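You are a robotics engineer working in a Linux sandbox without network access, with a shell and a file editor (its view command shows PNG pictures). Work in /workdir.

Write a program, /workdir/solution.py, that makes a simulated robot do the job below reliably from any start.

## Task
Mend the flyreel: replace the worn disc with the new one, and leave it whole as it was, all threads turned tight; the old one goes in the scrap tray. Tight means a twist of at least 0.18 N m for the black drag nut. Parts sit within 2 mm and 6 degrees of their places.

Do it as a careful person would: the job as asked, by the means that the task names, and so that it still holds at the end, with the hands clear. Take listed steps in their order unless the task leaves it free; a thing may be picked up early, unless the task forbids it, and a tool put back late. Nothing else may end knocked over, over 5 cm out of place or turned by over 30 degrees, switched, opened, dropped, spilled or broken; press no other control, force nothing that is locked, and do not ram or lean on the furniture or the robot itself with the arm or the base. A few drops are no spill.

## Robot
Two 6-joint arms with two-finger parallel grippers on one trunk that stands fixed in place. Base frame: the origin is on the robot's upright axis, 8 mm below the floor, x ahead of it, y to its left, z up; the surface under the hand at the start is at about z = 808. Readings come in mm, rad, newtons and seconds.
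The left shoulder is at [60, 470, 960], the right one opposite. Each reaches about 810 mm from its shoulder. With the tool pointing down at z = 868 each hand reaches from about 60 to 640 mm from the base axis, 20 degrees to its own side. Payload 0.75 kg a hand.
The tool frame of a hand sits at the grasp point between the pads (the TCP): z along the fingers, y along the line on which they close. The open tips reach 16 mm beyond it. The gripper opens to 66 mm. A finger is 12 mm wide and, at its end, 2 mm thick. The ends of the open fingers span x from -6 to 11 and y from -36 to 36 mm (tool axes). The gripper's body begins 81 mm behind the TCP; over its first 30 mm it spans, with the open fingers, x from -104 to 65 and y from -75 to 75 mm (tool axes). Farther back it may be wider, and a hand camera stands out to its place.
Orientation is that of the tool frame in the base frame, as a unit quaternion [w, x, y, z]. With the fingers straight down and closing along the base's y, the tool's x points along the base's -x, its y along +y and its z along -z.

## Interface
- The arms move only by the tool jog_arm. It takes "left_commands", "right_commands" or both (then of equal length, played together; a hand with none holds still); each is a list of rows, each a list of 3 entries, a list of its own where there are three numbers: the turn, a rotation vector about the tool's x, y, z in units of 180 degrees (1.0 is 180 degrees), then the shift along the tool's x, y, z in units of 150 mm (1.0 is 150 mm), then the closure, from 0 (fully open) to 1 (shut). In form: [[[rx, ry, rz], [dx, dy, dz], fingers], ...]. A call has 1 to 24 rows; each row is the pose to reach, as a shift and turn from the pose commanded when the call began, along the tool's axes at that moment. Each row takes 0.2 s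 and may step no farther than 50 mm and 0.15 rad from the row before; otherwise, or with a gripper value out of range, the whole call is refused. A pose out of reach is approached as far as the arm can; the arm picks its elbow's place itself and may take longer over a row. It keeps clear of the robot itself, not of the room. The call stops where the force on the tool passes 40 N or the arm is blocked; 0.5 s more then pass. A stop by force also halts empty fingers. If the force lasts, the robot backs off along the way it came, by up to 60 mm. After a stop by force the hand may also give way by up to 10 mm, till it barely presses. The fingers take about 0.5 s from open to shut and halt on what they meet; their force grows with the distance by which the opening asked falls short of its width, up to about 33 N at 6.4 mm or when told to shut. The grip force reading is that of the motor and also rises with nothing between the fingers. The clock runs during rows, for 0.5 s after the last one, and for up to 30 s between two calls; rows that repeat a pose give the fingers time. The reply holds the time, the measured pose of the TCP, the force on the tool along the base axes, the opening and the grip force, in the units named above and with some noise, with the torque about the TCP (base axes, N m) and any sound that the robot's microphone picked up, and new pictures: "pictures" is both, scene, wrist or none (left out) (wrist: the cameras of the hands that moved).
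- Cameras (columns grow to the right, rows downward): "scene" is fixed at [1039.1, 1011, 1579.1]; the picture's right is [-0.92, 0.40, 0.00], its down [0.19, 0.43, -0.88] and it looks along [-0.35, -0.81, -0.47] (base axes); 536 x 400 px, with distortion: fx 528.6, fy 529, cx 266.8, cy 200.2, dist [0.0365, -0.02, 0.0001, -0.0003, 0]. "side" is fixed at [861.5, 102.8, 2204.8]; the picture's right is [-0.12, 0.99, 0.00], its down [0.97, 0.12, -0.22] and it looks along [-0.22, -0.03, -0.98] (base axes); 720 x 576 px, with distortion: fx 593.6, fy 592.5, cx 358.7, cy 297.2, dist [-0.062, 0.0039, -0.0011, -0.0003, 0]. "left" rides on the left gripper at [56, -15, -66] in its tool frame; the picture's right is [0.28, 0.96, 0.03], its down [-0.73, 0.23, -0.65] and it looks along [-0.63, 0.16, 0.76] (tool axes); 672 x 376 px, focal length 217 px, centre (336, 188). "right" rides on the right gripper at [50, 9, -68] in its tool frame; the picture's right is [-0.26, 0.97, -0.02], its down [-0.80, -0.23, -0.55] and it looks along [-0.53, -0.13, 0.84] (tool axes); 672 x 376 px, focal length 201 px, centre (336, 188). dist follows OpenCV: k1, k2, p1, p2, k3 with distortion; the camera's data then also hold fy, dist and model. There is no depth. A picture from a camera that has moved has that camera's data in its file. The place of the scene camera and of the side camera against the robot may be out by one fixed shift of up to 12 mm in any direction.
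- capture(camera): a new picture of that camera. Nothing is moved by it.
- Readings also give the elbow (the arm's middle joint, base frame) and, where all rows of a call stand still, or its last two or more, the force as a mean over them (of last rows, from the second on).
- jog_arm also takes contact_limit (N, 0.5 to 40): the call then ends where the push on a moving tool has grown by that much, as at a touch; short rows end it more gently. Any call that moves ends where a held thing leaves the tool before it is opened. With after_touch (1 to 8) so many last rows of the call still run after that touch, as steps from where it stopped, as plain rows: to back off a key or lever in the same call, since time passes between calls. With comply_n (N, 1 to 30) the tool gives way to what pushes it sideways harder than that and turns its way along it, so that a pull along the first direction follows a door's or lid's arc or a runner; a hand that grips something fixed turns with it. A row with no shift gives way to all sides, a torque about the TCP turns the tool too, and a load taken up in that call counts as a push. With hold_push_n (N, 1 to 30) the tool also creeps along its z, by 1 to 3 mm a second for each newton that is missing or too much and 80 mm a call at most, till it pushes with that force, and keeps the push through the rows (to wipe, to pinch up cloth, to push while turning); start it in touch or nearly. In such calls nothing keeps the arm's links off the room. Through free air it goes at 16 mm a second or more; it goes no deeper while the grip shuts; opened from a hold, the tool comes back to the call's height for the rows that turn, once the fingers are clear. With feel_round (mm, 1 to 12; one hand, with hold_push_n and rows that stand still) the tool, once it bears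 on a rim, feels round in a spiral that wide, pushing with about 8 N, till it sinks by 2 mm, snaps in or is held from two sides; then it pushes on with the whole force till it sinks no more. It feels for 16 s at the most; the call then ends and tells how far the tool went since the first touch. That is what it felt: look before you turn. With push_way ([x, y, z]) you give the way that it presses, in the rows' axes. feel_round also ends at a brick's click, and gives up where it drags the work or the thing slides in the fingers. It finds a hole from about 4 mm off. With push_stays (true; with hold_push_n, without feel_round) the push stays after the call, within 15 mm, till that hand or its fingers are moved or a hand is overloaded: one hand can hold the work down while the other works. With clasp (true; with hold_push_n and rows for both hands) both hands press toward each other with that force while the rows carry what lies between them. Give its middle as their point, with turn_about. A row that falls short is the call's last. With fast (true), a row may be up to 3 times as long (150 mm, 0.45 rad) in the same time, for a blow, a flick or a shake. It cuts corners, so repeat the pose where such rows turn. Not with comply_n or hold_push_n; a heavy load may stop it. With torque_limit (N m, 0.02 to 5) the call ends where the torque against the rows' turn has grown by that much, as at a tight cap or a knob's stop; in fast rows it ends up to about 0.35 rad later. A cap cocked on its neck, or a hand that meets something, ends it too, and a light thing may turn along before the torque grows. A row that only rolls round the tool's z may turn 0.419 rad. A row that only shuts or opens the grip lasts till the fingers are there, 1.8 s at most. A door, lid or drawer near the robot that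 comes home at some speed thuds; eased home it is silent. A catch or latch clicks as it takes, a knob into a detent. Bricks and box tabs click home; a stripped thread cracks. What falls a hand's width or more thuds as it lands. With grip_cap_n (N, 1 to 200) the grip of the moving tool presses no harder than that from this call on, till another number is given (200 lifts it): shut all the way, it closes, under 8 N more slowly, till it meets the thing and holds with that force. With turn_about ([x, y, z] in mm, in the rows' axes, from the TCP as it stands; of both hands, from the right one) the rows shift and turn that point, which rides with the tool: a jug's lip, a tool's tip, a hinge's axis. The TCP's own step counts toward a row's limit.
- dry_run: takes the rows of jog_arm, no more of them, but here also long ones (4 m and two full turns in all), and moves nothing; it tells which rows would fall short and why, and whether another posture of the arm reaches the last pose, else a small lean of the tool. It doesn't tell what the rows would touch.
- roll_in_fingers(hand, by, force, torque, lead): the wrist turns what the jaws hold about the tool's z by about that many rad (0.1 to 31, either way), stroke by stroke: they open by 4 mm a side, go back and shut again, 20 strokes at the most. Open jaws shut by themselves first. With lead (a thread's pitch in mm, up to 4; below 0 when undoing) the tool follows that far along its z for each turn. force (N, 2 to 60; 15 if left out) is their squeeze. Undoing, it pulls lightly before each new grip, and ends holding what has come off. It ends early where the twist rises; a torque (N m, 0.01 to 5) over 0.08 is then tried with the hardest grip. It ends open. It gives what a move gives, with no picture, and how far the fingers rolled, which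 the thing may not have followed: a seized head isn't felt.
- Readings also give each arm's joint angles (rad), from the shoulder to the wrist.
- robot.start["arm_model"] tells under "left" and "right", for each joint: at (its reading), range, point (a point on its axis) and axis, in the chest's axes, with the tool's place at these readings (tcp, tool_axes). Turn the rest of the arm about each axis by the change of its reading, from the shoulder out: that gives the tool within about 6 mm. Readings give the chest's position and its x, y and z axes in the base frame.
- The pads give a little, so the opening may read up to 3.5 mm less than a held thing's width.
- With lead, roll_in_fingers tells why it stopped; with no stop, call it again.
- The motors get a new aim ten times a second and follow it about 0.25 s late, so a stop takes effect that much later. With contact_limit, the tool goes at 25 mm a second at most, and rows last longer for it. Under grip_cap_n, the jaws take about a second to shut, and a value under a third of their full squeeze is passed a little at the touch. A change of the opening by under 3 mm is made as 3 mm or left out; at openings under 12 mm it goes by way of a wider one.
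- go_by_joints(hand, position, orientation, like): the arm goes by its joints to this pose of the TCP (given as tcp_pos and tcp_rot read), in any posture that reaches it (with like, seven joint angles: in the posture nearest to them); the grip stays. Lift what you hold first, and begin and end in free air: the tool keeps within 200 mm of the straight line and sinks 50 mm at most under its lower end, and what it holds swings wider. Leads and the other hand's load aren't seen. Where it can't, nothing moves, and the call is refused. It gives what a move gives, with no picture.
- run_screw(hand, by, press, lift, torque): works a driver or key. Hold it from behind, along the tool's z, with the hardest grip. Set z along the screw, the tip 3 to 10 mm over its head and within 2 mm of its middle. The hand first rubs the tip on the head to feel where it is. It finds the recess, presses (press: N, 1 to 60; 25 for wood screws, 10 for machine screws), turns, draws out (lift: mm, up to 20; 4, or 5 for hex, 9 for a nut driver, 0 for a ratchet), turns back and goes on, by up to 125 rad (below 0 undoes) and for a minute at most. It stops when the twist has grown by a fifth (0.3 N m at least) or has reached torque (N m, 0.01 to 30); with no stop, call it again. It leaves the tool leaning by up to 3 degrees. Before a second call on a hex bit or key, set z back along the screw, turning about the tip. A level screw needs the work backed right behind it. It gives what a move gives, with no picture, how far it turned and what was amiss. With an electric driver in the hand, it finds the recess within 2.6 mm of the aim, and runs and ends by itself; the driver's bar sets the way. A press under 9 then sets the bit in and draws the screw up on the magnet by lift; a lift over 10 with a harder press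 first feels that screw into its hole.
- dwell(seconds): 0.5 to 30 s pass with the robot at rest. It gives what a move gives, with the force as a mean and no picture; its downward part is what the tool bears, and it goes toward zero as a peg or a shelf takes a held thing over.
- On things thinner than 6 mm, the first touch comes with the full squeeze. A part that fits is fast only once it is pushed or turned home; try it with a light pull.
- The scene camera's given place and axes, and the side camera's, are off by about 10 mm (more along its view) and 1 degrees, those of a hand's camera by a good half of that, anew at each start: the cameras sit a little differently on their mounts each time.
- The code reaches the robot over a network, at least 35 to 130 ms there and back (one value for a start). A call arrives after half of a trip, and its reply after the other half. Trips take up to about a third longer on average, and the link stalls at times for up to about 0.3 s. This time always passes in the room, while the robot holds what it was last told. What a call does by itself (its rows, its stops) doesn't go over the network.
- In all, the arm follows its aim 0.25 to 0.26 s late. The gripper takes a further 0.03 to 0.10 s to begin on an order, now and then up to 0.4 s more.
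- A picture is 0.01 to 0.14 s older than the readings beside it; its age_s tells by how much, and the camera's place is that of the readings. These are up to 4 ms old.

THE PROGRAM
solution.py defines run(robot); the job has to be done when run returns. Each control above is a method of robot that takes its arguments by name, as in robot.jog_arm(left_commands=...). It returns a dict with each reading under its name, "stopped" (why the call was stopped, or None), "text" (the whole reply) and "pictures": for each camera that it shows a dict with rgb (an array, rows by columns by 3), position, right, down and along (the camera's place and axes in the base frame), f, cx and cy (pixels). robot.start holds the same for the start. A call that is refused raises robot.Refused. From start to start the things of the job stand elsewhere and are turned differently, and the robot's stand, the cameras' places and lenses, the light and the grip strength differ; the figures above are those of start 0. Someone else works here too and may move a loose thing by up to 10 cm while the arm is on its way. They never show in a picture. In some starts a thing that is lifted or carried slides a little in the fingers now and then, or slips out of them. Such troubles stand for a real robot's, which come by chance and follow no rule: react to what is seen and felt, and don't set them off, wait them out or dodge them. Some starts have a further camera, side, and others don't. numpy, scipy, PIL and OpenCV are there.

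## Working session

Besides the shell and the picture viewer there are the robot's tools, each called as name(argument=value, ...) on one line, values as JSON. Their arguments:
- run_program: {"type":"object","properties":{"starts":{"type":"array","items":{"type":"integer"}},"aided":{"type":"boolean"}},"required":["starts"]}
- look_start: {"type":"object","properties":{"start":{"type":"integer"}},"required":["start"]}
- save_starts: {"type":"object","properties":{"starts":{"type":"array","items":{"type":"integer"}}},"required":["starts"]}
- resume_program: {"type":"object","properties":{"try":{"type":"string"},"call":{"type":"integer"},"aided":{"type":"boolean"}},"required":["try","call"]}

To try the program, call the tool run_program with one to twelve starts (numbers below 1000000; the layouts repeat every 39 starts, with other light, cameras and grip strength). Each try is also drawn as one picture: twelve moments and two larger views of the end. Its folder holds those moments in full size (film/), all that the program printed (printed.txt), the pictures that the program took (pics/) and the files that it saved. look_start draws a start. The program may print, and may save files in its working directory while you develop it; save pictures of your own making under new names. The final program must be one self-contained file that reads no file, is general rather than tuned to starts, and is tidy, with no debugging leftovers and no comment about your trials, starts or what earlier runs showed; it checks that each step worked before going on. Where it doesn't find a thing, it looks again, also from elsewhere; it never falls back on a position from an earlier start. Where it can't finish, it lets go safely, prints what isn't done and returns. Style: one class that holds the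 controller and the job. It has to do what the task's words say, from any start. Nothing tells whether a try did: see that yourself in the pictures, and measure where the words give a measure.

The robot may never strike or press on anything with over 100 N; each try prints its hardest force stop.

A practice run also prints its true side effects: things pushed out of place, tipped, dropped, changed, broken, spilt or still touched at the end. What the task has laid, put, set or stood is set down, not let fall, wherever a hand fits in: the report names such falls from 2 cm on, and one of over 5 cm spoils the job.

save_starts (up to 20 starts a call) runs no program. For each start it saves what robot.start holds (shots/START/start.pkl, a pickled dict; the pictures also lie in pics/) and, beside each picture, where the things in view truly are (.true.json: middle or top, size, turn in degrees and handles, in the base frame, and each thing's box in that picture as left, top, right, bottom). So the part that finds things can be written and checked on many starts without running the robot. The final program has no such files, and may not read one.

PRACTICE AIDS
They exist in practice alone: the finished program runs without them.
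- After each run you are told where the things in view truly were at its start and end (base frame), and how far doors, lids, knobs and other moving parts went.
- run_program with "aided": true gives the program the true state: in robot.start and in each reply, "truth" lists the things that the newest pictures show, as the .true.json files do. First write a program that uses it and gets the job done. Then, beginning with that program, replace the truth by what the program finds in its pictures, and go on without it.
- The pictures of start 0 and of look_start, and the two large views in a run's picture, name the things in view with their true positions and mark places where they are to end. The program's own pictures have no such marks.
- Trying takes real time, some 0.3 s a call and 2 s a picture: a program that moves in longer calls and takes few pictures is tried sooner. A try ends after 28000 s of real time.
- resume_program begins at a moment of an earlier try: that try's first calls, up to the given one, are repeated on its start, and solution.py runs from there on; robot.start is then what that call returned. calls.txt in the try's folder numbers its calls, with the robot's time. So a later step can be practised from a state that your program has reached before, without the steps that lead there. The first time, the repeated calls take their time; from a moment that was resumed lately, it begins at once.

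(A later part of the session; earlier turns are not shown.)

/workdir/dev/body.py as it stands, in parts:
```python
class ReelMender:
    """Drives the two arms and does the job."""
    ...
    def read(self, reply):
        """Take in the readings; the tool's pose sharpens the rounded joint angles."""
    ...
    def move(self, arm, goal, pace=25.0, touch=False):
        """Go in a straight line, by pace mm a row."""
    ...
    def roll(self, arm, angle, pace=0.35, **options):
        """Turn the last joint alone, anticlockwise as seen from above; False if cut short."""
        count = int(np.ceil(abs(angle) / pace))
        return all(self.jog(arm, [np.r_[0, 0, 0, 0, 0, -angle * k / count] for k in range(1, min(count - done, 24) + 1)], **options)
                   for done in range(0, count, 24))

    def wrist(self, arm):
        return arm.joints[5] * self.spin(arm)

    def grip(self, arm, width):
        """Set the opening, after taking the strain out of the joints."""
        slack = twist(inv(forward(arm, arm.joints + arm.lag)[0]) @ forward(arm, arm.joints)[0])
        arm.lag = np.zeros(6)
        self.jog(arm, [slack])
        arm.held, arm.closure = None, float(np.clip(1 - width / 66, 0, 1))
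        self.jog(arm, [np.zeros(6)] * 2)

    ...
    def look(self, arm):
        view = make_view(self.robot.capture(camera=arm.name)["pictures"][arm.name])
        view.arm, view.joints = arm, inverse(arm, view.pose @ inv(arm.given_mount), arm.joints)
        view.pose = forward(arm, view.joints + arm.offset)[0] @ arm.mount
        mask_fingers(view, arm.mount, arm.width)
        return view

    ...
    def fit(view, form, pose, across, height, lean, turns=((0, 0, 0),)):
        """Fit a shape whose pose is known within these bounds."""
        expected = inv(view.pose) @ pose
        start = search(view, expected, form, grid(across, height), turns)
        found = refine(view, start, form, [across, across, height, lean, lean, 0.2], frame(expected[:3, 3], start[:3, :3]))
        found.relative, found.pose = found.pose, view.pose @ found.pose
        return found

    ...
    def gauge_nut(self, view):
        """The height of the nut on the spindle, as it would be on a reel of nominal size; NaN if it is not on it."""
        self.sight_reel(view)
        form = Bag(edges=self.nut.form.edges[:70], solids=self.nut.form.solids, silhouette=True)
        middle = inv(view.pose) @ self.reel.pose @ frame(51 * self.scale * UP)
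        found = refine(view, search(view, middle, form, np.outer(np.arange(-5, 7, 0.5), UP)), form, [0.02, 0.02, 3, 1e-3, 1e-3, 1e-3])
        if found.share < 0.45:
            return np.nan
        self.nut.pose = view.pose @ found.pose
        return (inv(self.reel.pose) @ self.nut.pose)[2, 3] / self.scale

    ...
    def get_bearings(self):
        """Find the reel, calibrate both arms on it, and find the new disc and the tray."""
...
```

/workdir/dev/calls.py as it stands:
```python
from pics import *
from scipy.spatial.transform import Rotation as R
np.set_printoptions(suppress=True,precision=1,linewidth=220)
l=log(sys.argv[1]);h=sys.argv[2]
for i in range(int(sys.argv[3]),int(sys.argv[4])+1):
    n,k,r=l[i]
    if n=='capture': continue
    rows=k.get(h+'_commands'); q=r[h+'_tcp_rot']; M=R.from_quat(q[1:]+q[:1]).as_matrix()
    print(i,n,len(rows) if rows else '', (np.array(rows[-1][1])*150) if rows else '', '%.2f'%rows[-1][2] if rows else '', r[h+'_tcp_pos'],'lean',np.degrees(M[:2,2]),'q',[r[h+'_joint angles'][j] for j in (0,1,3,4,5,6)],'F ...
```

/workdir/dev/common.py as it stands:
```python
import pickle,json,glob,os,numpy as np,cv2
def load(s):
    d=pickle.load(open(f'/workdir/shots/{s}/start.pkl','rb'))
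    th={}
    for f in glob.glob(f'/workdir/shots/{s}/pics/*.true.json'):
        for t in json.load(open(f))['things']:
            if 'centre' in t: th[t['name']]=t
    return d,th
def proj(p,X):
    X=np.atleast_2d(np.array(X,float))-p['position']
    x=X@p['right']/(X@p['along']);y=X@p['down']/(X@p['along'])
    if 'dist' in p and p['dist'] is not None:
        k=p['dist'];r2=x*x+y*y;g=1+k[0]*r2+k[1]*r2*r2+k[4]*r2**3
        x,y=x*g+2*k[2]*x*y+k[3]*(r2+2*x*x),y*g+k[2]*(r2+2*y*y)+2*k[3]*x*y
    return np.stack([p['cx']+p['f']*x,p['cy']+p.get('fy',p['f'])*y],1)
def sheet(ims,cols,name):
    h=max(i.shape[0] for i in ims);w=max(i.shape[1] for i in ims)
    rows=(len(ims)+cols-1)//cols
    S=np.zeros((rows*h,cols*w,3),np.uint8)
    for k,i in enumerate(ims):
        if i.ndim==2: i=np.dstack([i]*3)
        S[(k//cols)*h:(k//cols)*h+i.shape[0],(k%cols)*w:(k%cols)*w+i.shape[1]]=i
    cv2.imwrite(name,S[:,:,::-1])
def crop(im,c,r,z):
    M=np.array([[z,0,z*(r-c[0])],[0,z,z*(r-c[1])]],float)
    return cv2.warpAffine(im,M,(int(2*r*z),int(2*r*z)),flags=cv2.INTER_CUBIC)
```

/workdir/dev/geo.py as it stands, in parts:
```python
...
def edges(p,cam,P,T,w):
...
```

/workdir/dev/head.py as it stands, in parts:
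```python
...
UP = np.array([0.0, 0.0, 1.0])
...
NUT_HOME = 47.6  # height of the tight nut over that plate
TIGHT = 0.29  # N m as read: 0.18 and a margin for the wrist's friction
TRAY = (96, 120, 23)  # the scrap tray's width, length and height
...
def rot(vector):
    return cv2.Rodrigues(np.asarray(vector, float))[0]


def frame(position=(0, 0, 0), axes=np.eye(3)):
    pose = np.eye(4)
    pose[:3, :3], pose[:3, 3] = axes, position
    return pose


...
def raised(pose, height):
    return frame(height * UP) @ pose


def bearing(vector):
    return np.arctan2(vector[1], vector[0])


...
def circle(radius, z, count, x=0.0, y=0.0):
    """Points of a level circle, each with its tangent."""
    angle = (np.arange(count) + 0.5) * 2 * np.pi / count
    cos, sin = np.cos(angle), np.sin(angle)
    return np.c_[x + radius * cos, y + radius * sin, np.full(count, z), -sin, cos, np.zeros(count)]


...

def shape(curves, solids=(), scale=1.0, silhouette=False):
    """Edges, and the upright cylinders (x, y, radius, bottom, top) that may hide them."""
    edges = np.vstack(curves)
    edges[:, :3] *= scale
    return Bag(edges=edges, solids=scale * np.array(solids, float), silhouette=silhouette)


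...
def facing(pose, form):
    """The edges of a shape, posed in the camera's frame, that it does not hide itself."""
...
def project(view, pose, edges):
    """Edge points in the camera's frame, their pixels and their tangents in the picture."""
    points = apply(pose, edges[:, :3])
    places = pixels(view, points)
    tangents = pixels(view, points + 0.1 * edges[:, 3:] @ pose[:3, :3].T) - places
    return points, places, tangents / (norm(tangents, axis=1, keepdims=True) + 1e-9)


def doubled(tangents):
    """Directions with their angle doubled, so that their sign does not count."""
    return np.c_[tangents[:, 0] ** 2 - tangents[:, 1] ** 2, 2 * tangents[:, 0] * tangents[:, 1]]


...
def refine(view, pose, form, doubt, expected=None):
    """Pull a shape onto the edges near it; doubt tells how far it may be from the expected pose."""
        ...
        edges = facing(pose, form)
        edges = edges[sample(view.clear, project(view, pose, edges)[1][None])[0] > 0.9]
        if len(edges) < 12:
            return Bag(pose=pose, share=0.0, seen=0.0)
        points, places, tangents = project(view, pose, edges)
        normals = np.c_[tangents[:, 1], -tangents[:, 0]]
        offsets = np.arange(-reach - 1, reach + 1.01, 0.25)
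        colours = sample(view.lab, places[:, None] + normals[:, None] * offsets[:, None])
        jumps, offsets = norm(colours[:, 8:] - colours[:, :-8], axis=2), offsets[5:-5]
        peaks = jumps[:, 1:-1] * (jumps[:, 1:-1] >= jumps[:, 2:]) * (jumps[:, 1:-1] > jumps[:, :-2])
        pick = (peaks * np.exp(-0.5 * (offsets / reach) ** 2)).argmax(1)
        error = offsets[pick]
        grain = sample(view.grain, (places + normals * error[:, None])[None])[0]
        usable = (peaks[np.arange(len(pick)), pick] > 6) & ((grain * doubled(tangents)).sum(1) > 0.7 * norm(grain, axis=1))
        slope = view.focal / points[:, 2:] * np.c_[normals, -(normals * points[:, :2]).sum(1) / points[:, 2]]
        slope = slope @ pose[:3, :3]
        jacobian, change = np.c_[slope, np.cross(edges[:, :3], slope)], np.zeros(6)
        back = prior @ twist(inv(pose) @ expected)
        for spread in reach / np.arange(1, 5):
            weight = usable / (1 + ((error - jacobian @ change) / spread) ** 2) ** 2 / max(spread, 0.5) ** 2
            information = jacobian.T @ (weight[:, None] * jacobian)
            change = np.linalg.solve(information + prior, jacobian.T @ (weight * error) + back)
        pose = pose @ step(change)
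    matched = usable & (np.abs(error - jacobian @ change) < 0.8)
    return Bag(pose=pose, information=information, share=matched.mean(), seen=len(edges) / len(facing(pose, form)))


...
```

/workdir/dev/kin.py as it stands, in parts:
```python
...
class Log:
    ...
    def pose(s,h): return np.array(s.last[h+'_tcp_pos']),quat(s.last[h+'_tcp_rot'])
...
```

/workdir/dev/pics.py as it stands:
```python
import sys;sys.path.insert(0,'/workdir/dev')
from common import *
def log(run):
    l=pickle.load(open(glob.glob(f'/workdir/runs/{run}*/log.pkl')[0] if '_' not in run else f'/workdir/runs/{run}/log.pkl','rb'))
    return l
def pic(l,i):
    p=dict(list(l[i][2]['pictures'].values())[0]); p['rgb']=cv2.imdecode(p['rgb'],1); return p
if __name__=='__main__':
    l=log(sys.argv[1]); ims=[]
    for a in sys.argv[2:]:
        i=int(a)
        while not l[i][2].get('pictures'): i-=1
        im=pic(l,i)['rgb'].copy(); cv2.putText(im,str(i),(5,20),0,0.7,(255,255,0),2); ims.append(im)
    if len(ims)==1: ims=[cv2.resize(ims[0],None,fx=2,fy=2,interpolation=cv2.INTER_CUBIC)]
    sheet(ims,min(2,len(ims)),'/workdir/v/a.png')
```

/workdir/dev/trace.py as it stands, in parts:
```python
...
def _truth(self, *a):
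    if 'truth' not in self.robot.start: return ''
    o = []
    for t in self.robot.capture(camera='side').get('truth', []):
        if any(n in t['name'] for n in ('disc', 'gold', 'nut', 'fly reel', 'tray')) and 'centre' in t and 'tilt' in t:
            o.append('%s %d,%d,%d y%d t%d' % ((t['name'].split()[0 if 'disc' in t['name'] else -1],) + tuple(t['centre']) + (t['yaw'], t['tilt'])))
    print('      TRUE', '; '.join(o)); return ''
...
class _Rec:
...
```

```bash
cd /workdir && python dev/calls.py 024 left 85 140 | cut -c1-200; python dev/pics.py 024 89 96 122 130
```

```text
85 jog_arm 17 [0. 0. 0.] 1.00 [427.4, 39.7, 890.4] lean [-0.3  1. ] q [0.866, 0.88, 0.74, -0.005, 1.536, 2.838] F [4.2, -5.1, 4.3] Tz -0.04 w 25.2
86 jog_arm 1 [-0.  0. -0.] 1.00 [427.4, 39.7, 890.4] lean [-0.3  1. ] q [0.866, 0.881, 0.74, -0.005, 1.536, 2.841] F [-3.4, 3.7, 2.0] Tz -0.07 w 25.2
87 jog_arm 2 [0. 0. 0.] 0.40 [427.5, 40.1, 890.4] lean [-0.5  1. ] q [0.866, 0.881, 0.74, -0.005, 1.538, 2.843] F [-3.6, 1.7, -0.6] Tz -0.05 w 40.4
88 jog_arm 17 [0. 0. 0.] 0.40 [427.4, 41.7, 889.1] lean [-0.4  1.4] q [0.866, 0.88, 0.745, -0.01, 1.538, -2.834] F [-6.2, 8.0, -2.9] Tz 0.05 w 40.4
90 jog_arm 1 [0. 0. 0.] 0.40 [427.2, 41.9, 889.1] lean [-0.5  1.5] q [0.866, 0.88, 0.745, -0.01, 1.539, -2.836] F [-6.4, 7.7, -0.7] Tz -0.01 w 40.4
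91 jog_arm 2 [0. 0. 0.] 1.00 [427.1, 41.2, 889.0] lean [-0.3  1.3] q [0.866, 0.88, 0.747, -0.009, 1.536, -2.84] F [8.5, -10.6, 2.5] Tz 0.05 w 25.2
92 jog_arm 17 [0. 0. 0.] 1.00 [426.9, 41.2, 890.3] lean [-0.6  1.5] q [0.866, 0.883, 0.737, -0.009, 1.546, 2.847] F [-13.2, 14.0, 0.8] Tz -0.03 w 25.2
93 jog_arm 1 [-0.  0.  0.] 1.00 [426.9, 41.2, 890.3] lean [-0.6  1.5] q [0.866, 0.883, 0.737, -0.009, 1.546, 2.848] F [-11.8, 14.2, -0.8] Tz -0.03 w 25.2
94 jog_arm 2 [0. 0. 0.] 0.40 [427.2, 41.2, 890.3] lean [-0.4  1.5] q [0.866, 0.883, 0.737, -0.01, 1.545, 2.854] F [-2.9, 4.5, 0.2] Tz 0.01 w 40.0
95 jog_arm 17 [0. 0. 0.] 0.40 [428.1, 40.4, 888.9] lean [-0.3  1.1] q [0.866, 0.883, 0.742, -0.009, 1.534, -2.838] F [1.5, -2.6, 0.0] Tz -0.01 w 40.0
99 jog_arm 5 [ -0.1  -0.3 -27.5] 0.40 [427.0, 41.7, 917.7] lean [-0.7  1.6] q [0.866, 0.887, 0.639, -0.009, 1.646, -2.845] F [-12.0, 13.8, -3.4] Tz 0.0 w 40.0
100 jog_arm 24 [ -0.2  -0.7 -13.3] 0.40 [427.0, 41.9, 922.2] lean [-0.3  1.3] q [0.866, 0.876, 0.644, -0.01, 1.644, -0.724] F [-5.7, 6.3, -5.2] Tz -0.01 w 40.0
101 jog_arm 9 [0.2 1.8 2.5] 0.40 [428.6, 41.6, 915.7] lean [-0.2  1.1] q [0.864, 0.876, 0.665, -0.009, 1.618, 0.08] F [-1.6, 1.7, -4.7] Tz -0.01 w 40.0
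102 jog_arm 1 [-0.2 -1.4  5.9] 0.40 [428.8, 41.2, 915.7] lean [-0.2  1.1] q [0.864, 0.874, 0.665, -0.009, 1.616, 0.08] F [-3.0, 4.5, -1.8] Tz 0.02 w 40.0
103 jog_arm 2 [0. 0. 0.] 0.00 [429.5, 40.2, 915.4] lean [0.  0.6] q [0.864, 0.874, 0.668, -0.009, 1.606, 0.08] F [8.3, -9.9, 0.6] Tz -0.01 w 66.0
105 jog_arm 1 [0. 0. 0.] 0.00 [429.5, 40.2, 915.4] lean [0.  0.6] q [0.864, 0.874, 0.668, -0.009, 1.606, 0.08] F [8.9, -10.3, 1.8] Tz -0.03 w 66.0
106 jog_arm 2 [0. 0. 0.] 0.40 [429.0, 41.2, 915.4] lean [-0.1  0.9] q [0.864, 0.874, 0.667, -0.01, 1.614, 0.08] F [-5.7, 8.2, -3.6] Tz -0.02 w 40.0
107 jog_arm 1 [ 1.4 -0.5  5.5] 0.40 [429.1, 41.0, 913.5] lean [-0.   0.9] q [0.864, 0.874, 0.675, -0.009, 1.604, 0.08] F [10.9, -13.3, 1.9] Tz 0.03 w 40.0
108 jog_arm 1 [ 1.2 -0.8  3.1] 0.40 [427.7, 42.5, 912.0] lean [-0.5  1.3] q [0.864, 0.874, 0.679, -0.009, 1.609, 0.08] F [-7.6, 8.5, -2.6] Tz -0.04 w 40.0
109 jog_arm 3 [ 0.  -0.5 30.1] 0.40 [429.4, 40.2, 892.3] lean [-0.   0.9] q [0.864, 0.883, 0.73, -0.009, 1.541, 0.082] F [1.8, -2.8, 4.6] Tz 0.04 w 40.0
110 jog_arm 1 [2.4 0.1 2.1] 0.40 [427.6, 42.6, 887.6] lean [-0.8  1.7] q [0.864, 0.888, 0.733, -0.009, 1.552, 0.082] F [-4.8, 7.2, 1.1] Tz -0.04 w 40.0
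111 jog_arm 9 [0. 0. 0.] 0.40 [424.8, 43.8, 879.6] lean [-1.4  2.2] q [0.866, 0.892, 0.757, -0.007, 1.536, -2.838] F [9.1, -9.8, 1.3] Tz 0.01 w 40.0
113 jog_arm 2 [  7.6  -2.5 -30.2] 0.40 [428.9, 41.7, 896.3] lean [0.1 0.6] q [0.862, 0.866, 0.747, -0.007, 1.534, -2.859] F [3.4, -5.5, -3.9] Tz 0.03 w 40.0
114 jog_arm 1 [-3.   2.6  8. ] 0.40 [429.1, 41.3, 893.3] lean [0.4 0.4] q [0.864, 0.86, 0.768, -0.009, 1.513, -2.857] F [15.9, -17.9, 0.2] Tz -0.03 w 40.0
115 jog_arm 1 [-1.2  0.9  2.8] 0.40 [427.7, 41.3, 890.0] lean [0.1 0.4] q [0.866, 0.86, 0.78, -0.009, 1.504, -2.847] F [16.0, -18.8, -0.5] Tz -0.06 w 40.0
116 jog_arm 1 [ 0.7 -1.7  5.6] 0.40 [427.2, 41.5, 889.9] lean [0.2 0.5] q [0.866, 0.86, 0.778, -0.009, 1.508, -2.847] F [-5.0, 4.7, -3.7] Tz 0.04 w 40.0
117 jog_arm 2 [0. 0. 0.] 1.00 [427.0, 41.8, 892.1] lean [0.  0.8] q [0.866, 0.862, 0.77, -0.009, 1.518, -2.847] F [-9.7, 10.9, 0.1] Tz -0.02 w 25.6
118 jog_arm 17 [0. 0. 0.] 1.00 [429.3, 39.5, 896.1] lean [0.5 0.2] q [0.866, 0.862, 0.756, -0.01, 1.518, 2.843] F [-0.1, -0.3, -1.6] Tz -0.02 w 25.6
119 jog_arm 1 [-0. -0. -0.] 1.00 [428.5, 40.5, 896.2] lean [0.4 0.4] q [0.866, 0.862, 0.756, -0.01, 1.524, 2.85] F [-9.9, 10.4, -2.8] Tz -0.01 w 25.6
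120 jog_arm 2 [0. 0. 0.] 0.40 [428.7, 40.6, 896.2] lean [0.4 0.4] q [0.866, 0.862, 0.756, -0.01, 1.524, 2.848] F [-4.2, 5.4, 0.4] Tz 0.02 w 39.6
121 jog_arm 17 [0. 0. 0.] 0.40 [429.3, 39.5, 895.9] lean [0.5 0.1] q [0.866, 0.862, 0.757, -0.009, 1.517, -2.841] F [-1.2, 0.1, -0.2] Tz 0.02 w 39.6
123 jog_arm 1 [-2.  -1.7  6.2] 0.40 [427.3, 41.9, 887.1] lean [0.2 0.7] q [0.866, 0.86, 0.789, -0.01, 1.497, -2.855] F [3.9, -5.0, 0.2] Tz 0.03 w 39.6
124 jog_arm 1 [ 0.9  1.3 -3. ] 0.40 [426.9, 42.5, 890.8] lean [0.  0.8] q [0.866, 0.862, 0.775, -0.01, 1.517, -2.855] F [-10.2, 11.4, -2.9] Tz 0.0 w 39.6
125 jog_arm 2 [0. 0. 0.] 1.00 [427.7, 41.8, 890.8] lean [0.4 0.5] q [0.866, 0.857, 0.785, -0.01, 1.503, -2.855] F [1.2, -0.7, 2.0] Tz 0.02 w 25.2
126 jog_arm 17 [0. 0. 0.] 1.00 [413.3, 28.0, 894.0] lean [ 0.3 -0.2] q [0.897, 0.857, 0.775, -0.003, 1.508, -0.656] F [1.0, -1.9, 1.5] Tz -0.03 w 0.0
127 jog_arm 1 [ 0.  0. -0.] 1.00 [413.3, 28.0, 894.0] lean [ 0.3 -0.2] q [0.897, 0.857, 0.775, -0.003, 1.506, -0.656] F [1.3, -1.6, 0.9] Tz 0.02 w 0.0
128 jog_arm 2 [0. 0. 0.] 0.40 [405.1, 21.6, 893.9] lean [-0.2 -0.4] q [0.913, 0.857, 0.773, 0.007, 1.508, -0.66] F [-5.4, 4.5, -2.0] Tz 0.0 w 39.6
129 jog_arm 7 [0. 0. 0.] 0.40 [404.1, 21.6, 902.0] lean [ 0.1 -0.6] q [0.915, 0.845, 0.77, 0.005, 1.518, -2.822] F [-4.5, 0.4, 9.7] Tz 0.21 w 39.6
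133 jog_arm 3 [  0.4   0.2 -14.8] 0.40 [413.4, 27.3, 911.5] lean [0.1 0.1] q [0.897, 0.859, 0.712, -0.002, 1.569, -2.843] F [-13.7, 17.0, -3.2] Tz -0.01 w 40.0
134 jog_arm 2 [ -3.5  10.3 -27. ] 0.40 [405.7, 21.7, 921.6] lean [ 0.1 -0.5] q [0.913, 0.85, 0.695, 0.005, 1.588, -2.827] F [5.4, -6.5, -4.0] Tz -0.02 w 40.0
135 jog_arm 24 [  5.1 -25.7  16.9] 0.40 [422.4, 38.7, 921.9] lean [-0.2  0.5] q [0.873, 0.853, 0.688, -0.005, 1.609, -0.716] F [-9.5, 11.2, -1.5] Tz -0.04 w 40.0
136 jog_arm 9 [2.8 5.5 2.2] 0.40 [427.6, 39.4, 918.7] lean [-0.1  0.9] q [0.867, 0.881, 0.644, -0.009, 1.63, 0.082] F [4.4, -5.3, 2.5] Tz -0.01 w 40.0
137 jog_arm 1 [ 0.5 -2.  -6. ] 0.40 [427.9, 39.1, 923.3] lean [-0.   0.9] q [0.867, 0.881, 0.628, -0.009, 1.644, 0.082] F [6.4, -8.6, 3.6] Tz 0.01 w 40.0
138 jog_arm 2 [0. 0. 0.] 0.00 [427.6, 39.6, 922.6] lean [-0.2  1. ] q [0.867, 0.883, 0.628, -0.009, 1.646, 0.082] F [-9.5, 9.0, -2.6] Tz -0.02 w 66.0
```

View /workdir/v/a.png

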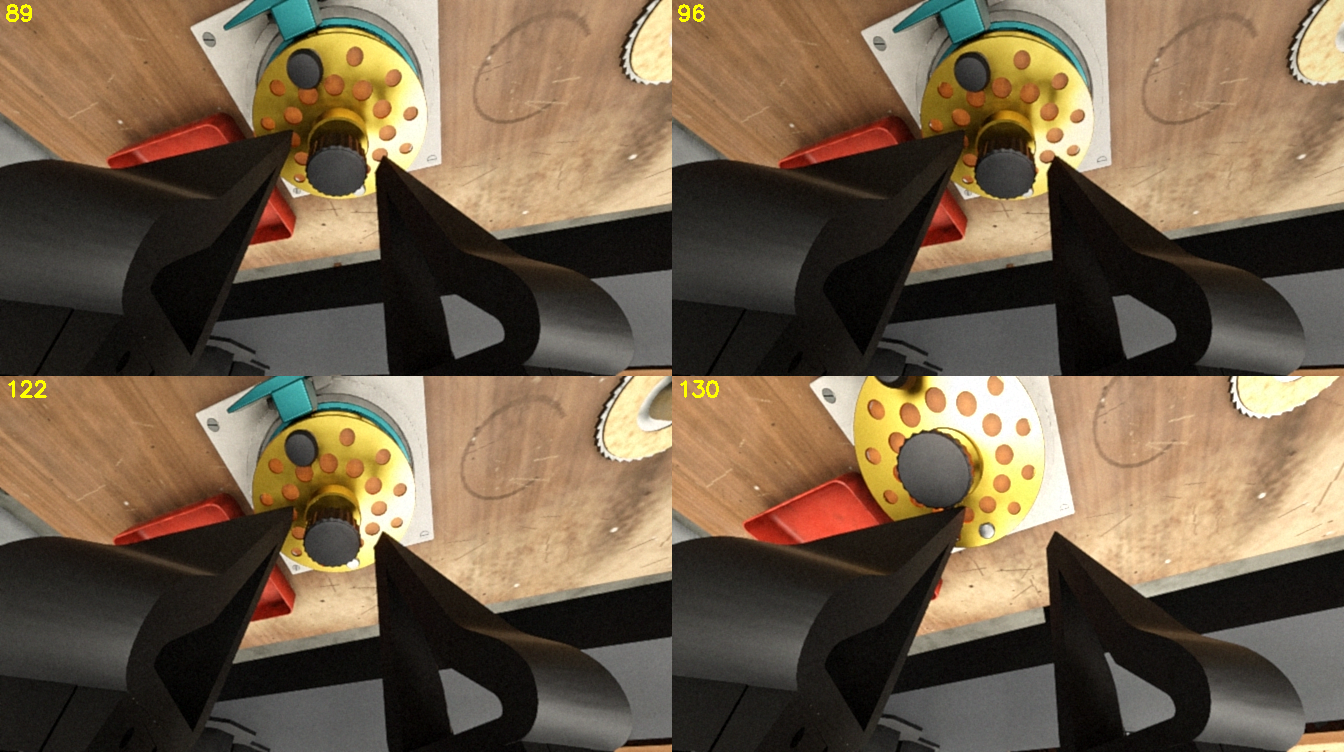

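```bash
cd /workdir && cat > dev/resume.py <<'E'

# ======== resume harness: replays the log's first calls through get_bearings, then goes live
class _Replay:
    def __init__(s, log, Refused): s.log = log; s.start = {k: v for k, v in log[0][2].items() if k != 'truth'}; s.n = 0; s.Refused = Refused
    def __getattr__(s, name):
        def f(**k):
            while True:
                s.n += 1
                n, kk, r = s.log[s.n]
                if n == name and kk.get('camera') != 'side': break
                if name != 'capture' and kk.get('camera') != 'side':
                    s.n -= 1; return next(x[2] for x in s.log[s.n::-1] if x[0] != 'capture')
            return dict(r, pictures={c: dict(p, rgb=cv2.imdecode(p['rgb'], 1)) for c, p in r['pictures'].items()})
        return f
def run(robot):
    out = _sys.stdout; _sys.stdout = open('/dev/null', 'w')
    log = _pickle.load(open('/workdir/runs/%s/log.pkl' % RUN, 'rb'))
    m = ReelMender(_Replay(log, robot.Refused)); m.get_bearings()
    _sys.stdout = open('out.txt', 'w', buffering=1); m.robot = robot = _Rec(robot); robot.log = log[:CALL + 1]; robot.n = CALL
    m.read(next(x[2] for x in log[CALL::-1] if x[0] != 'capture'))
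    for a in m.arms:
        a.closure = next(x[1][a.name + '_commands'][-1][2] for x in log[CALL::-1] if a.name + '_commands' in x[1])
    m.busy = m.main
    try: experiment(m, m.main)
    except Exception: _tb.print_exc(file=_sys.stdout); print('CRASH', file=out)
    finally: _pickle.dump(robot.log, open('log.pkl', 'wb'))
def say(m, a, t=''): print(t, a.pose[:3, 3], 'q6 %.2f w %.1f' % (m.wrist(a), a.width), 'F', m.reply[a.name + '_ft_force'], 'Tz', m.reply[a.name + '_ft_torque'][2])
E
cat > mk.sh <<'E'
cd /workdir
case "$1" in
final) cat dev/head.py dev/body.py > solution.py;;
exp) cat dev/head.py dev/body.py dev/trace.py dev/resume.py dev/exp.py > solution.py;;
*) cat dev/head.py dev/body.py dev/trace.py > solution.py;;
esac
python -c "import solution"
E
cat > dev/exp.py <<'E'
RUN, CALL = '024_start0', 125
def experiment(m, a):
    _truth(m); say(m, a)
    for k in range(5):
        m.roll(a, 0.1); say(m, a); _truth(m)
        if abs(m.reply['left_ft_torque'][2]) > 0.22: break
    m.roll(a, -0.1 * (k + 1)); say(m, a); _truth(m)
    for k in range(3):
        m.move(a, raised(a.pose, 3), 3); say(m, a, 'up'); _truth(m)
E
sh mk.sh exp; sed -n 124,128p runs/024_start0/calls.txt | cut -c1-150
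```

```text
124 195.6 s jog_arm
125 196.8 s jog_arm
126 199.1 s jog_arm
127 199.9 s jog_arm
128 201.1 s jog_arm
```

resume_program(try="024_start0", call=125, aided=true)

```text
start 0: the program ran to its end; ended at 210 s after 11 calls; force stops 0; side effects: fly nut is still touched; picture: runs/025_start0/film.png
truly, at the start (base frame, mm): new disc middle [408.0, -153.0, 817.0], turned -52.0 degrees; gold fly spool middle [427.0, 38.0, 846.0], turned -2.0 degrees; black drag nut middle [427.0, 38.0, 872.0], turned -47.0 degrees; scrap tray top [395.0, 160.0, 812.0], turned -93.0 degrees; scrap tray middle [395.0, 160.0, 820.0], turned -93.0 degrees; fly reel frame middle [434.0, 38.0, 843.0], turned 178.0 degrees; pliers middle [576.0, 136.0, 816.0], turned -95.0 degrees; sponge middle [611.0, -90.0, 825.0]; reel clicker button middle [693.0, -19.0, 1028.0], slid to -0.0 (shut 0.0, open 12.0); marker pen middle [552.0, -389.0, 818.0], turned -88.0 degrees; driver battery middle [679.0, -337.0, 839.0], turned -97.0 degrees
truly, at the end (base frame, mm): new disc middle [408.0, -153.0, 817.0], turned -52.0 degrees; gold fly spool middle [426.0, 38.0, 846.0], turned -2.0 degrees; black drag nut middle [428.0, 37.0, 885.0], turned 107.0 degrees; scrap tray top [395.0, 160.0, 812.0], turned -93.0 degrees; fly reel frame middle [434.0, 38.0, 843.0], turned 177.0 degrees; scrap tray middle [395.0, 160.0, 820.0], turned -93.0 degrees; pliers middle [576.0, 136.0, 816.0], turned -95.0 degrees; sponge middle [611.0, -90.0, 825.0]; reel clicker button middle [693.0, -19.0, 1028.0], slid to -0.0 (shut 0.0, open 12.0); star reel clamp middle [785.0, 68.0, 916.0], turned to 0.0 degrees (shut 0.0, open 90.0); reel spool middle [790.0, -23.0, 985.0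], turned to 0.0 degrees (shut 0.0, open 360.0); big game fishing reel middle [807.0, -23.0, 985.0], turned -92.0 degrees; wing reel clamp middle [779.0, -107.0, 908.0], turned to 0.0 degrees (shut 0.0, open 90.0); marker pen middle [552.0, -389.0, 818.0], turned -88.0 degrees; power switch middle [590.0, -508.0, 899.0], turned to -0.0 degrees (shut 0.0, open 48.0); brass hose clip middle [832.0, 127.0, 825.0], turned -55.0 degrees
truly, parts that move: reel clicker button slides from 0 (shut) to 12 (open) mm: -0 at the start, -0 to -0 on the way, -0 at the end; power switch turns from 0 (shut) to 48 (open) degrees: -0 at the start, -0 to -0 on the way, -0 at the end; take-up switch turns from 0 (shut) to 48 (open) degrees: -0 at the start, -0 to -0 on the way, -0 at the end; star reel clamp turns from 0 (shut) to 90 (open) degrees: 0 at the start, 0 to 0 on the way, 0 at the end; reel spool turns from 0 (shut) to 360 (open) degrees: 0 at the start, 0 to 0 on the way, 0 at the end; wing reel clamp turns from 0 (shut) to 90 (open) degrees: 0 at the start, 0 to 0 on the way, 0 at the end; drive motor slides from 0 (shut) to 30 (open) mm: 0 at the start, 0 to 0 on the way, 0 at the end
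```

```bash
cd /workdir && sed 's/new [^;]*; //; s/; tray.*//' runs/025_start0/out.txt | cut -c1-170; python - <<'E'
import sys;sys.path.insert(0,'/workdir/dev')
from pics import *
l=log('025')
for t in l[-1][2]['truth']:
    if 'nut' in t['name']: print(t)
E
```

```text
      TRUE spool 427,38,846 y-1 t0; nut 427,38,876 y108 t0; frame 434,38,843 y179 t0
 [428.6  37.1 890.8] q6 -2.86 w 25.2 F [1.2, -0.7, 2.0] Tz 0.02
 [428.5  36.4 890.7] q6 -2.79 w 25.2 F [2.1, -0.8, 0.6] Tz -0.37
      TRUE spool 427,37,846 y0 t0; nut 427,37,876 y110 t0; frame 435,37,843 y180 t0
 [427.4  37.3 891.5] q6 -2.84 w 25.2 F [-14.2, 16.6, -0.5] Tz 0.04
      TRUE spool 426,39,846 y-2 t0; nut 427,38,877 y107 t0; frame 433,38,843 y177 t0
up [428.4  36.3 894.5] q6 -2.86 w 25.2 F [-8.2, 9.1, -3.5] Tz -0.02
      TRUE spool 426,38,846 y-2 t0; nut 427,37,880 y107 t0; frame 434,38,843 y177 t0
up [429.   36.  898.6] q6 -2.86 w 25.2 F [-9.5, 10.8, -3.8] Tz 0.0
      TRUE spool 426,38,846 y-2 t0; nut 428,37,883 y107 t0; frame 434,38,843 y177 t0
up [428.7  36.1 900.1] q6 -2.86 w 25.2 F [-9.5, 10.2, -4.2] Tz 0.04
      TRUE spool 426,38,846 y-2 t0; nut 428,37,885 y107 t0; frame 434,38,843 y177 t0
{'name': 'black drag nut', 'centre': [428.0, 37.0, 885.0], 'size': [27.0, 27.0, 18.0], 'yaw': 107.0, 'tilt': 0, 'foot_top_z': [876.0, 894.0]}
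```

```bash
cd /workdir && cat > dev/exp.py <<'E'
RUN, CALL = '024_start0', 125
def experiment(m, a):
    m.grip(a, 40); m.roll(a, 2.8); m.grip(a, 0); say(m, a); _truth(m)
    m.roll(a, 0.07); say(m, a, 'acw'); _truth(m)
    m.roll(a, -0.07); say(m, a, 'back')
    m.roll(a, 0.07); say(m, a, 'acw'); _truth(m)
    for k in range(2):
        m.roll(a, -0.1); say(m, a, 'cw')
    _truth(m)
    m.roll(a, -1.5, 0.07, torque_limit=0.1); say(m, a, 'cw'); _truth(m)
    for k in range(3):
        ok = m.roll(a, 1.0, 0.045, torque_limit=0.1); say(m, a, 'acw'); _truth(m)
        if not ok: break
    m.move(a, raised(a.pose, 3), 3); say(m, a, 'up'); _truth(m)
    m.move(a, raised(a.pose, -6), 3); say(m, a, 'down'); _truth(m)
    ok = m.roll(a, 1.0, 0.045, torque_limit=0.1); say(m, a, 'acw'); _truth(m)
E
sh mk.sh exp
```

```text
(no output)
```

resume_program(try="024_start0", call=125, aided=true)

```text
start 0: the program ran to its end; ended at 247 s after 28 calls; force stops 0; side effects: fly nut is still touched; picture: runs/026_start0/film.png
truly, at the start (base frame, mm): new disc middle [408.0, -153.0, 817.0], turned -52.0 degrees; gold fly spool middle [427.0, 38.0, 846.0], turned -2.0 degrees; black drag nut middle [427.0, 38.0, 872.0], turned -47.0 degrees; scrap tray top [395.0, 160.0, 812.0], turned -93.0 degrees; scrap tray middle [395.0, 160.0, 820.0], turned -93.0 degrees; fly reel frame middle [434.0, 38.0, 843.0], turned 178.0 degrees; pliers middle [576.0, 136.0, 816.0], turned -95.0 degrees; sponge middle [611.0, -90.0, 825.0]; reel clicker button middle [693.0, -19.0, 1028.0], slid to -0.0 (shut 0.0, open 12.0); marker pen middle [552.0, -389.0, 818.0], turned -88.0 degrees; driver battery middle [679.0, -337.0, 839.0], turned -97.0 degrees
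truly, at the end (base frame, mm): new disc middle [408.0, -153.0, 817.0], turned -52.0 degrees; gold fly spool middle [426.0, 36.0, 846.0], turned 2.0 degrees; black drag nut middle [427.0, 36.0, 876.0], turned -116.0 degrees; scrap tray top [395.0, 160.0, 812.0], turned -93.0 degrees; fly reel frame middle [434.0, 36.0, 843.0], turned -179.0 degrees; scrap tray middle [395.0, 160.0, 820.0], turned -93.0 degrees; pliers middle [576.0, 136.0, 816.0], turned -95.0 degrees; sponge middle [611.0, -90.0, 825.0]; reel clicker button middle [693.0, -19.0, 1028.0], slid to -0.0 (shut 0.0, open 12.0); star reel clamp middle [785.0, 68.0, 916.0], turned to 0.0 degrees (shut 0.0, open 90.0); wing reel clamp middle [779.0, -107.0, 908.0], turned to 0.0 degrees (shut 0.0, open 90.0); reel spool middle [790.0, -23.0, 985.0], turned to 0.0 degrees (shut 0.0, open 360.0); big game fishing reel middle [807.0, -23.0, 985.0], turned -92.0 degrees; marker pen middle [552.0, -389.0, 818.0], turned -88.0 degrees; power switch middle [590.0, -508.0, 899.0], turned to -0.0 degrees (shut 0.0, open 48.0); brass hose clip middle [832.0, 127.0, 825.0], turned -55.0 degrees
truly, parts that move: reel clicker button slides from 0 (shut) to 12 (open) mm: -0 at the start, -0 to -0 on the way, -0 at the end; star reel clamp turns from 0 (shut) to 90 (open) degrees: 0 at the start, 0 to 0 on the way, 0 at the end; reel spool turns from 0 (shut) to 360 (open) degrees: 0 at the start, 0 to 0 on the way, 0 at the end; wing reel clamp turns from 0 (shut) to 90 (open) degrees: 0 at the start, 0 to 0 on the way, 0 at the end; power switch turns from 0 (shut) to 48 (open) degrees: -0 at the start, -0 to -0 on the way, -0 at the end
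```

```bash
cd /workdir && sed 's/new [^;]*; //; s/; tray.*//' runs/026_start0/out.txt | cut -c1-170
```

```text
 [429.6  36.6 888.5] q6 -0.05 w 25.2 F [-4.7, 5.5, 0.7] Tz -0.01
      TRUE spool 428,37,846 y-1 t0; nut 428,37,876 y108 t0; frame 435,37,843 y179 t0
acw [429.5  36.7 888.5] q6 -0.01 w 25.2 F [-5.8, 7.0, -0.5] Tz -0.25
      TRUE spool 428,37,846 y0 t0; nut 428,37,876 y110 t0; frame 435,37,843 y180 t0
back [429.4  36.7 888.5] q6 -0.04 w 25.2 F [0.0, 0.3, 0.7] Tz 0.05
acw [429.4  36.5 888.5] q6 -0.01 w 25.2 F [2.9, -1.9, 2.5] Tz -0.18
      TRUE spool 428,37,846 y0 t0; nut 428,37,876 y110 t0; frame 435,37,843 y180 t0
cw [429.4  36.4 888.5] q6 -0.08 w 25.2 F [6.4, -7.5, 3.4] Tz 0.05
cw [429.6  36.3 888.5] q6 -0.17 w 25.2 F [2.8, -2.2, 3.5] Tz 0.05
      TRUE spool 428,37,846 y0 t0; nut 428,37,876 y101 t0; frame 435,37,843 y180 t0
cw [430.1  37.  888.2] q6 -1.67 w 25.2 F [-10.5, 12.5, -0.2] Tz 0.04
      TRUE spool 427,38,846 y-2 t0; nut 427,38,876 y16 t0; frame 434,38,843 y178 t0
acw [428.2  35.7 888. ] q6 -0.69 w 25.2 F [5.1, -7.9, 7.2] Tz -0.05
      TRUE spool 426,36,846 y1 t0; nut 426,36,876 y72 t0; frame 433,36,843 y-179 t0
acw [428.2  34.3 888.3] q6 0.31 w 25.2 F [-4.0, 3.0, 4.4] Tz -0.02
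      TRUE spool 426,36,846 y2 t0; nut 427,35,876 y129 t1; frame 434,36,843 y-179 t0
acw [427.8  34.  888.2] q6 1.31 w 25.2 F [0.6, -2.1, 6.5] Tz -0.04
      TRUE spool 426,36,846 y2 t0; nut 427,36,876 y-173 t1; frame 434,36,843 y-179 t0
up [427.6  34.1 888.3] q6 1.32 w 25.2 F [6.8, -10.2, -2.1] Tz -0.01
      TRUE spool 426,36,846 y2 t0; nut 427,36,876 y-173 t1; frame 434,36,843 y-179 t0
down [427.6  34.  888.2] q6 1.32 w 25.2 F [2.0, -2.4, 12.7] Tz 0.02
      TRUE spool 426,36,846 y2 t0; nut 427,36,876 y-173 t1; frame 434,36,843 y-179 t0
acw [428.6  33.5 888. ] q6 2.31 w 25.2 F [3.0, -5.1, 10.6] Tz -0.03
      TRUE spool 426,36,846 y2 t0; nut 427,36,876 y-116 t1; frame 434,36,843 y-179 t0
```

```bash
cd /workdir && cat > dev/off.py <<'E'
# offline: rebuild the calibrated controller from a run's log
import sys;sys.path.insert(0,'/workdir/dev')
from pics import log,pic,sheet,crop,glob,pickle
import io,contextlib
exec(open('/workdir/dev/head.py').read()+open('/workdir/dev/body.py').read())
exec(open('/workdir/dev/resume.py').read().split('def run(')[0])
np.set_printoptions(suppress=True,precision=2,linewidth=200)
def rebuild(run):
    l=log(run); m=ReelMender(_Replay(l,KeyError)); m.get_bearings(); m.log=l; return m
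def view_at(m,i):
    l=m.log; m.read(next(x[2] for x in l[i::-1] if x[0]!='capture')); m.robot.n=i-1
    return m.look(m.arms[l[i][1]['camera']=='right'])
def draw(view,pose,form,r=45,z=4,colour=(0,255,0)):
    P=inv(view.pose)@pose; px=project(view,P,facing(P,form))[1]; c=(px.max(0)+px.min(0))/2
    im=crop(view.rgb,c,r,z)
    for p in px: cv2.circle(im,tuple(((p-c+r)*z*8).round().astype(int)),8,colour,-1,cv2.LINE_AA,3)
    return im
E
cat > dev/t3.py <<'E'
from off import *
o=[]
for run,calls in (('023',(50,56,88,114,123)),('024',(89,96,104,112,122))):
    m=rebuild(run)
    for i in calls:
        v=view_at(m,i); h=m.gauge_nut(v); f=m.fit(v,m.nut.form,m.nut.pose,3,.3,.003); print(run,i,h,f.share,f.seen)
        o.append(draw(v,m.nut.pose,m.nut.form,50,3))
    if run=='023':
        v=view_at(m,127);f=m.fit(v,m.nut.form,m.arms[0].pose@frame([.5,0,20],np.diag([1,-1,-1.])),3,.3,.003);o.append(draw(v,f.pose,m.nut.form,50,3))
        v=view_at(m,138);f=m.fit(v,m.nut.form,frame([322,38,808.6]),6,.3,.003);o.append(draw(v,f.pose,m.nut.form,25,6));print(f.share,f.pose[:3,3])
sheet(o,4,'v/a.png')
E
python dev/t3.py
```

```text
023 50 48.50051975509081 0.7794117647058824 1.0
023 56 48.661409716832885 0.6212121212121212 0.9428571428571428
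023 88 52.08126871878312 0.7101449275362319 1.0
023 114 51.55735267647004 0.7536231884057971 1.0
023 123 52.699912864694504 0.7 0.5714285714285714
0.9411764705882353 [321.39  39.13 808.62]
024 89 52.22840652291382 0.6811594202898551 1.0
024 96 nan 0.6470588235294118 1.0
024 104 52.81996826790519 0.6428571428571429 1.0
024 112 52.884724056127205 0.7142857142857143 0.9
024 122 52.40945961102549 0.6956521739130435 1.0
```

View /workdir/v/a.png

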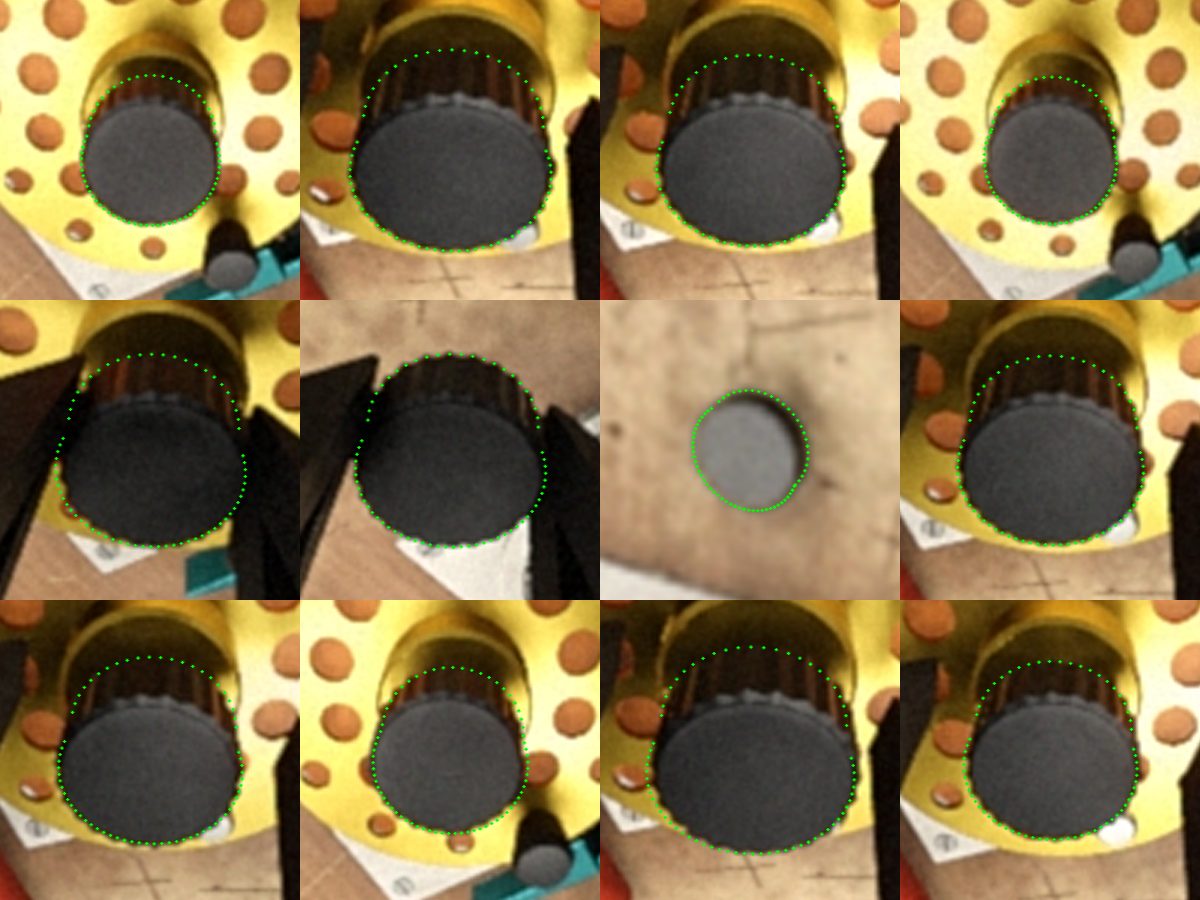

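```bash
cd /workdir && python - <<'E'
import sys;sys.path.insert(0,'/workdir/dev')
from pics import *
from scipy.spatial.transform import Rotation as R
for run,a,b in (('024',50,125),('026',126,160)):
    l=log(run);o=[]
    for i in range(a,min(b,len(l))):
        n,k,r=l[i]
        if n=='capture': continue
        q=r['left_tcp_rot']; M=R.from_quat(q[1:]+q[:1]).as_matrix()
        o.append('%d:%+.1f %.2f|%.3f'%(i,-k['left_commands'][-1][0][2]*np.pi,r['left_ft_torque'][2],-M[:,2]@r['left_ft_torque']))
    print('  '.join(o))
E
```

```text
51:-0.0 0.00|0.003  52:-0.0 0.03|0.029  53:+0.0 -0.03|-0.032  54:-0.0 -0.04|-0.040  55:-2.9 -0.04|-0.039  57:-0.0 0.02|0.021  58:+0.0 0.03|0.033  59:-0.0 0.01|0.008  60:+5.7 0.01|0.005  61:-0.0 -0.01|-0.016  62:-0.0 0.00|0.000  63:-5.7 0.01|0.011  65:+0.0 0.03|0.034  66:-0.0 -0.03|-0.024  67:+5.7 0.00|0.003  68:-0.0 -0.06|-0.057  69:-0.0 -0.03|-0.031  70:-5.7 0.02|0.018  72:-0.0 0.06|0.060  73:+0.0 0.01|0.013  74:-0.0 0.01|0.005  75:-0.0 0.03|0.037  76:+5.7 0.01|0.012  77:-0.0 -0.06|-0.057  78:-0.0 -0.03|-0.034  79:-5.7 0.05|0.050  81:-0.0 0.02|0.018  82:+0.0 0.00|-0.001  83:-0.0 0.02|0.016  84:-0.0 0.00|0.002  85:+5.7 -0.04|-0.040  86:-0.0 -0.07|-0.068  87:-0.0 -0.05|-0.049  88:-5.7 0.05|0.051  90:-0.0 -0.01|-0.011  91:-0.0 0.05|0.049  92:+5.7 -0.03|-0.028  93:+0.0 -0.03|-0.027  94:-0.0 0.01|0.005  95:-5.7 -0.01|-0.010  99:+0.0 0.00|0.002  100:+2.1 -0.01|-0.007  101:+0.8 -0.01|-0.009  102:-0.0 0.02|0.020  103:-0.0 -0.01|-0.010  105:+0.0 -0.03|-0.030  106:-0.0 -0.02|-0.019  107:+0.0 0.03|0.029  108:-0.0 -0.04|-0.039  109:+0.0 0.04|0.038  110:-0.0 -0.04|-0.034  111:-2.9 0.01|0.007  113:-0.0 0.03|0.028  114:+0.0 -0.03|-0.032  115:+0.0 -0.06|-0.061  116:+0.0 0.04|0.043  117:-0.0 -0.02|-0.019  118:+5.7 -0.02|-0.019  119:+0.0 -0.01|-0.009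  120:-0.0 0.02|0.017  121:-5.7 0.02|0.020  123:-0.0 0.03|0.032  124:-0.0 0.00|0.002
126:-0.0 0.01|0.008  127:-0.0 0.05|0.051  128:+2.8 0.00|0.002  129:+0.0 -0.03|-0.027  130:-0.0 -0.01|-0.008  132:+0.1 -0.25|-0.250  134:-0.1 0.05|0.048  135:+0.1 -0.18|-0.184  137:-0.1 0.05|0.045  138:-0.1 0.05|0.046  140:-1.5 0.04|0.041  142:+1.0 -0.05|-0.052  144:+1.0 -0.02|-0.017  146:+1.0 -0.04|-0.043  148:+0.0 -0.01|-0.009  150:-0.0 0.02|0.016  152:+1.0 -0.03|-0.032
```

```bash
cd /workdir && cat > dev/ed.py <<'E'
class F:
    def __init__(s,p): s.p='/workdir/dev/'+p; s.t=open(s.p).read()
    def rep(s,a,c):
        assert s.t.count(a)==1,(s.t.count(a),a); s.t=s.t.replace(a,c); s.save()
    def cut(s,a,z,c):
        i=s.t.index(a); j=s.t.index(z,i) if z else len(s.t); s.t=s.t[:i]+c+s.t[j:]; s.save()
    def save(s): open(s.p,'w').write(s.t)
h,b,t=F('head.py'),F('body.py'),F('trace.py')
E
cd dev && python - <<'E'
from ed import *
h.rep('''        usable = (peaks[np.arange(len(pick)), pick] > 6) & ((grain * doubled(tangents)).sum(1) > 0.7 * norm(grain, axis=1))
''','''        usable = peaks[np.arange(len(pick)), pick] > 6
        usable &= (grain * doubled(tangents)).sum(1) > (0.3 if form.knurled else 0.7) * norm(grain, axis=1)
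''')
h.rep('''        jumps, offsets = norm(colours[:, 8:] - colours[:, :-8], axis=2), offsets[5:-5]
''','''        jumps, offsets = colours[:, 8:] - colours[:, :-8], offsets[5:-5]
        jumps = jumps @ [-0.8, -0.2, -0.55] if form.knurled else norm(jumps, axis=2)
''')
h.rep('''    matched = usable & (np.abs(error - jacobian @ change) < 0.8)
''','''    matched = usable & (np.abs(error - jacobian @ change) < 0.8 + 0.15 * form.knurled * view.focal / points[:, 2])
''')
h.rep('''def shape(curves, solids=(), scale=1.0, silhouette=False):
    """Edges, and the upright cylinders (x, y, radius, bottom, top) that may hide them."""
''','''def shape(curves, solids=(), scale=1.0, knurled=False):
    """Edges, and the upright cylinders (x, y, radius, bottom, top) that may hide them.

    Of the knurled black nut only a rough outline shows, against a lighter and warmer ground.
    """
''')
h.t=h.t.replace('silhouette','knurled');h.save()
h.rep("TIGHT = 0.29  # N m as read: 0.18 and a margin for the wrist's friction","TIGHT = 0.25  # N m: the 0.18 that are asked for, and a margin")
b.cut("        form = Bag(edges=self.nut.form.edges[:70]","        self.nut.pose = view.pose @ found.pose",'''        rim = Bag(edges=self.nut.form.edges[:70], solids=self.nut.form.solids, knurled=True)
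        foot = inv(view.pose) @ self.reel.pose
        foot = foot @ frame(axes=rot(bearing(inv(foot)[:, 3]) * UP))
        found = max((refine(view, foot @ frame(height * self.scale * UP), rim, [0.02, 0.5, 3, 1e-3, 1e-3, 1e-3])
                     for height in np.arange(46, 58, 1.5)), key=lambda entry: entry.share)
        if found.share < 0.55:
            return np.nan
''')
E
cd ..; sed -i 's/h=m.gauge_nut(v);/sh.clear(); h=m.gauge_nut(v); print(np.array(sh[-8:]));/; s/^o=\[\]/o=[];sh=[];import off;_r=off.refine\ndef rr(*a):\n    f=_r(*a);sh.append(f.share);return f\noff.refine=rr/' dev/t3.py; python dev/t3.py
```

```text
[0.96 0.98 0.96 0.96 0.96 0.96 0.96 0.17]
023 50 48.570245611013924 0.8142857142857143 1.0
[0.9  0.9  0.9  0.93 0.14 0.17 0.1  0.05]
023 56 48.64295085153522 0.7727272727272727 0.9428571428571428
[0.93 0.93 0.93 0.93 0.93 0.93 0.93 0.13]
023 88 52.03385864968223 0.7571428571428571 1.0
[0.93 0.93 0.96 0.93 0.93 0.93 0.96 0.93]
023 114 51.70574672228519 0.8571428571428571 1.0
[0.   0.08 1.   1.   0.96 1.   0.96 0.16]
023 123 52.5388418055568 0.65 0.5714285714285714
0.9558823529411765 [321.59  39.31 808.63]
[0.96 0.96 0.96 0.96 0.98 0.98 0.96 0.11]
024 89 52.146636794108616 0.7285714285714285 1.0
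[1. 1. 1. 1. 1. 1. 1. 1.]
024 96 52.48223789081858 0.7714285714285715 1.0
[0.24 0.91 0.89 0.93 0.89 0.91 0.89 0.91]
024 104 52.67603053101569 0.8142857142857143 1.0
[0.19 0.18 0.97 0.97 0.97 0.97 0.97 0.14]
024 112 52.67153974470684 0.746031746031746 0.9
[1. 1. 1. 1. 1. 1. 1. 1.]
024 122 52.37428945345601 0.8428571428571429 1.0
```

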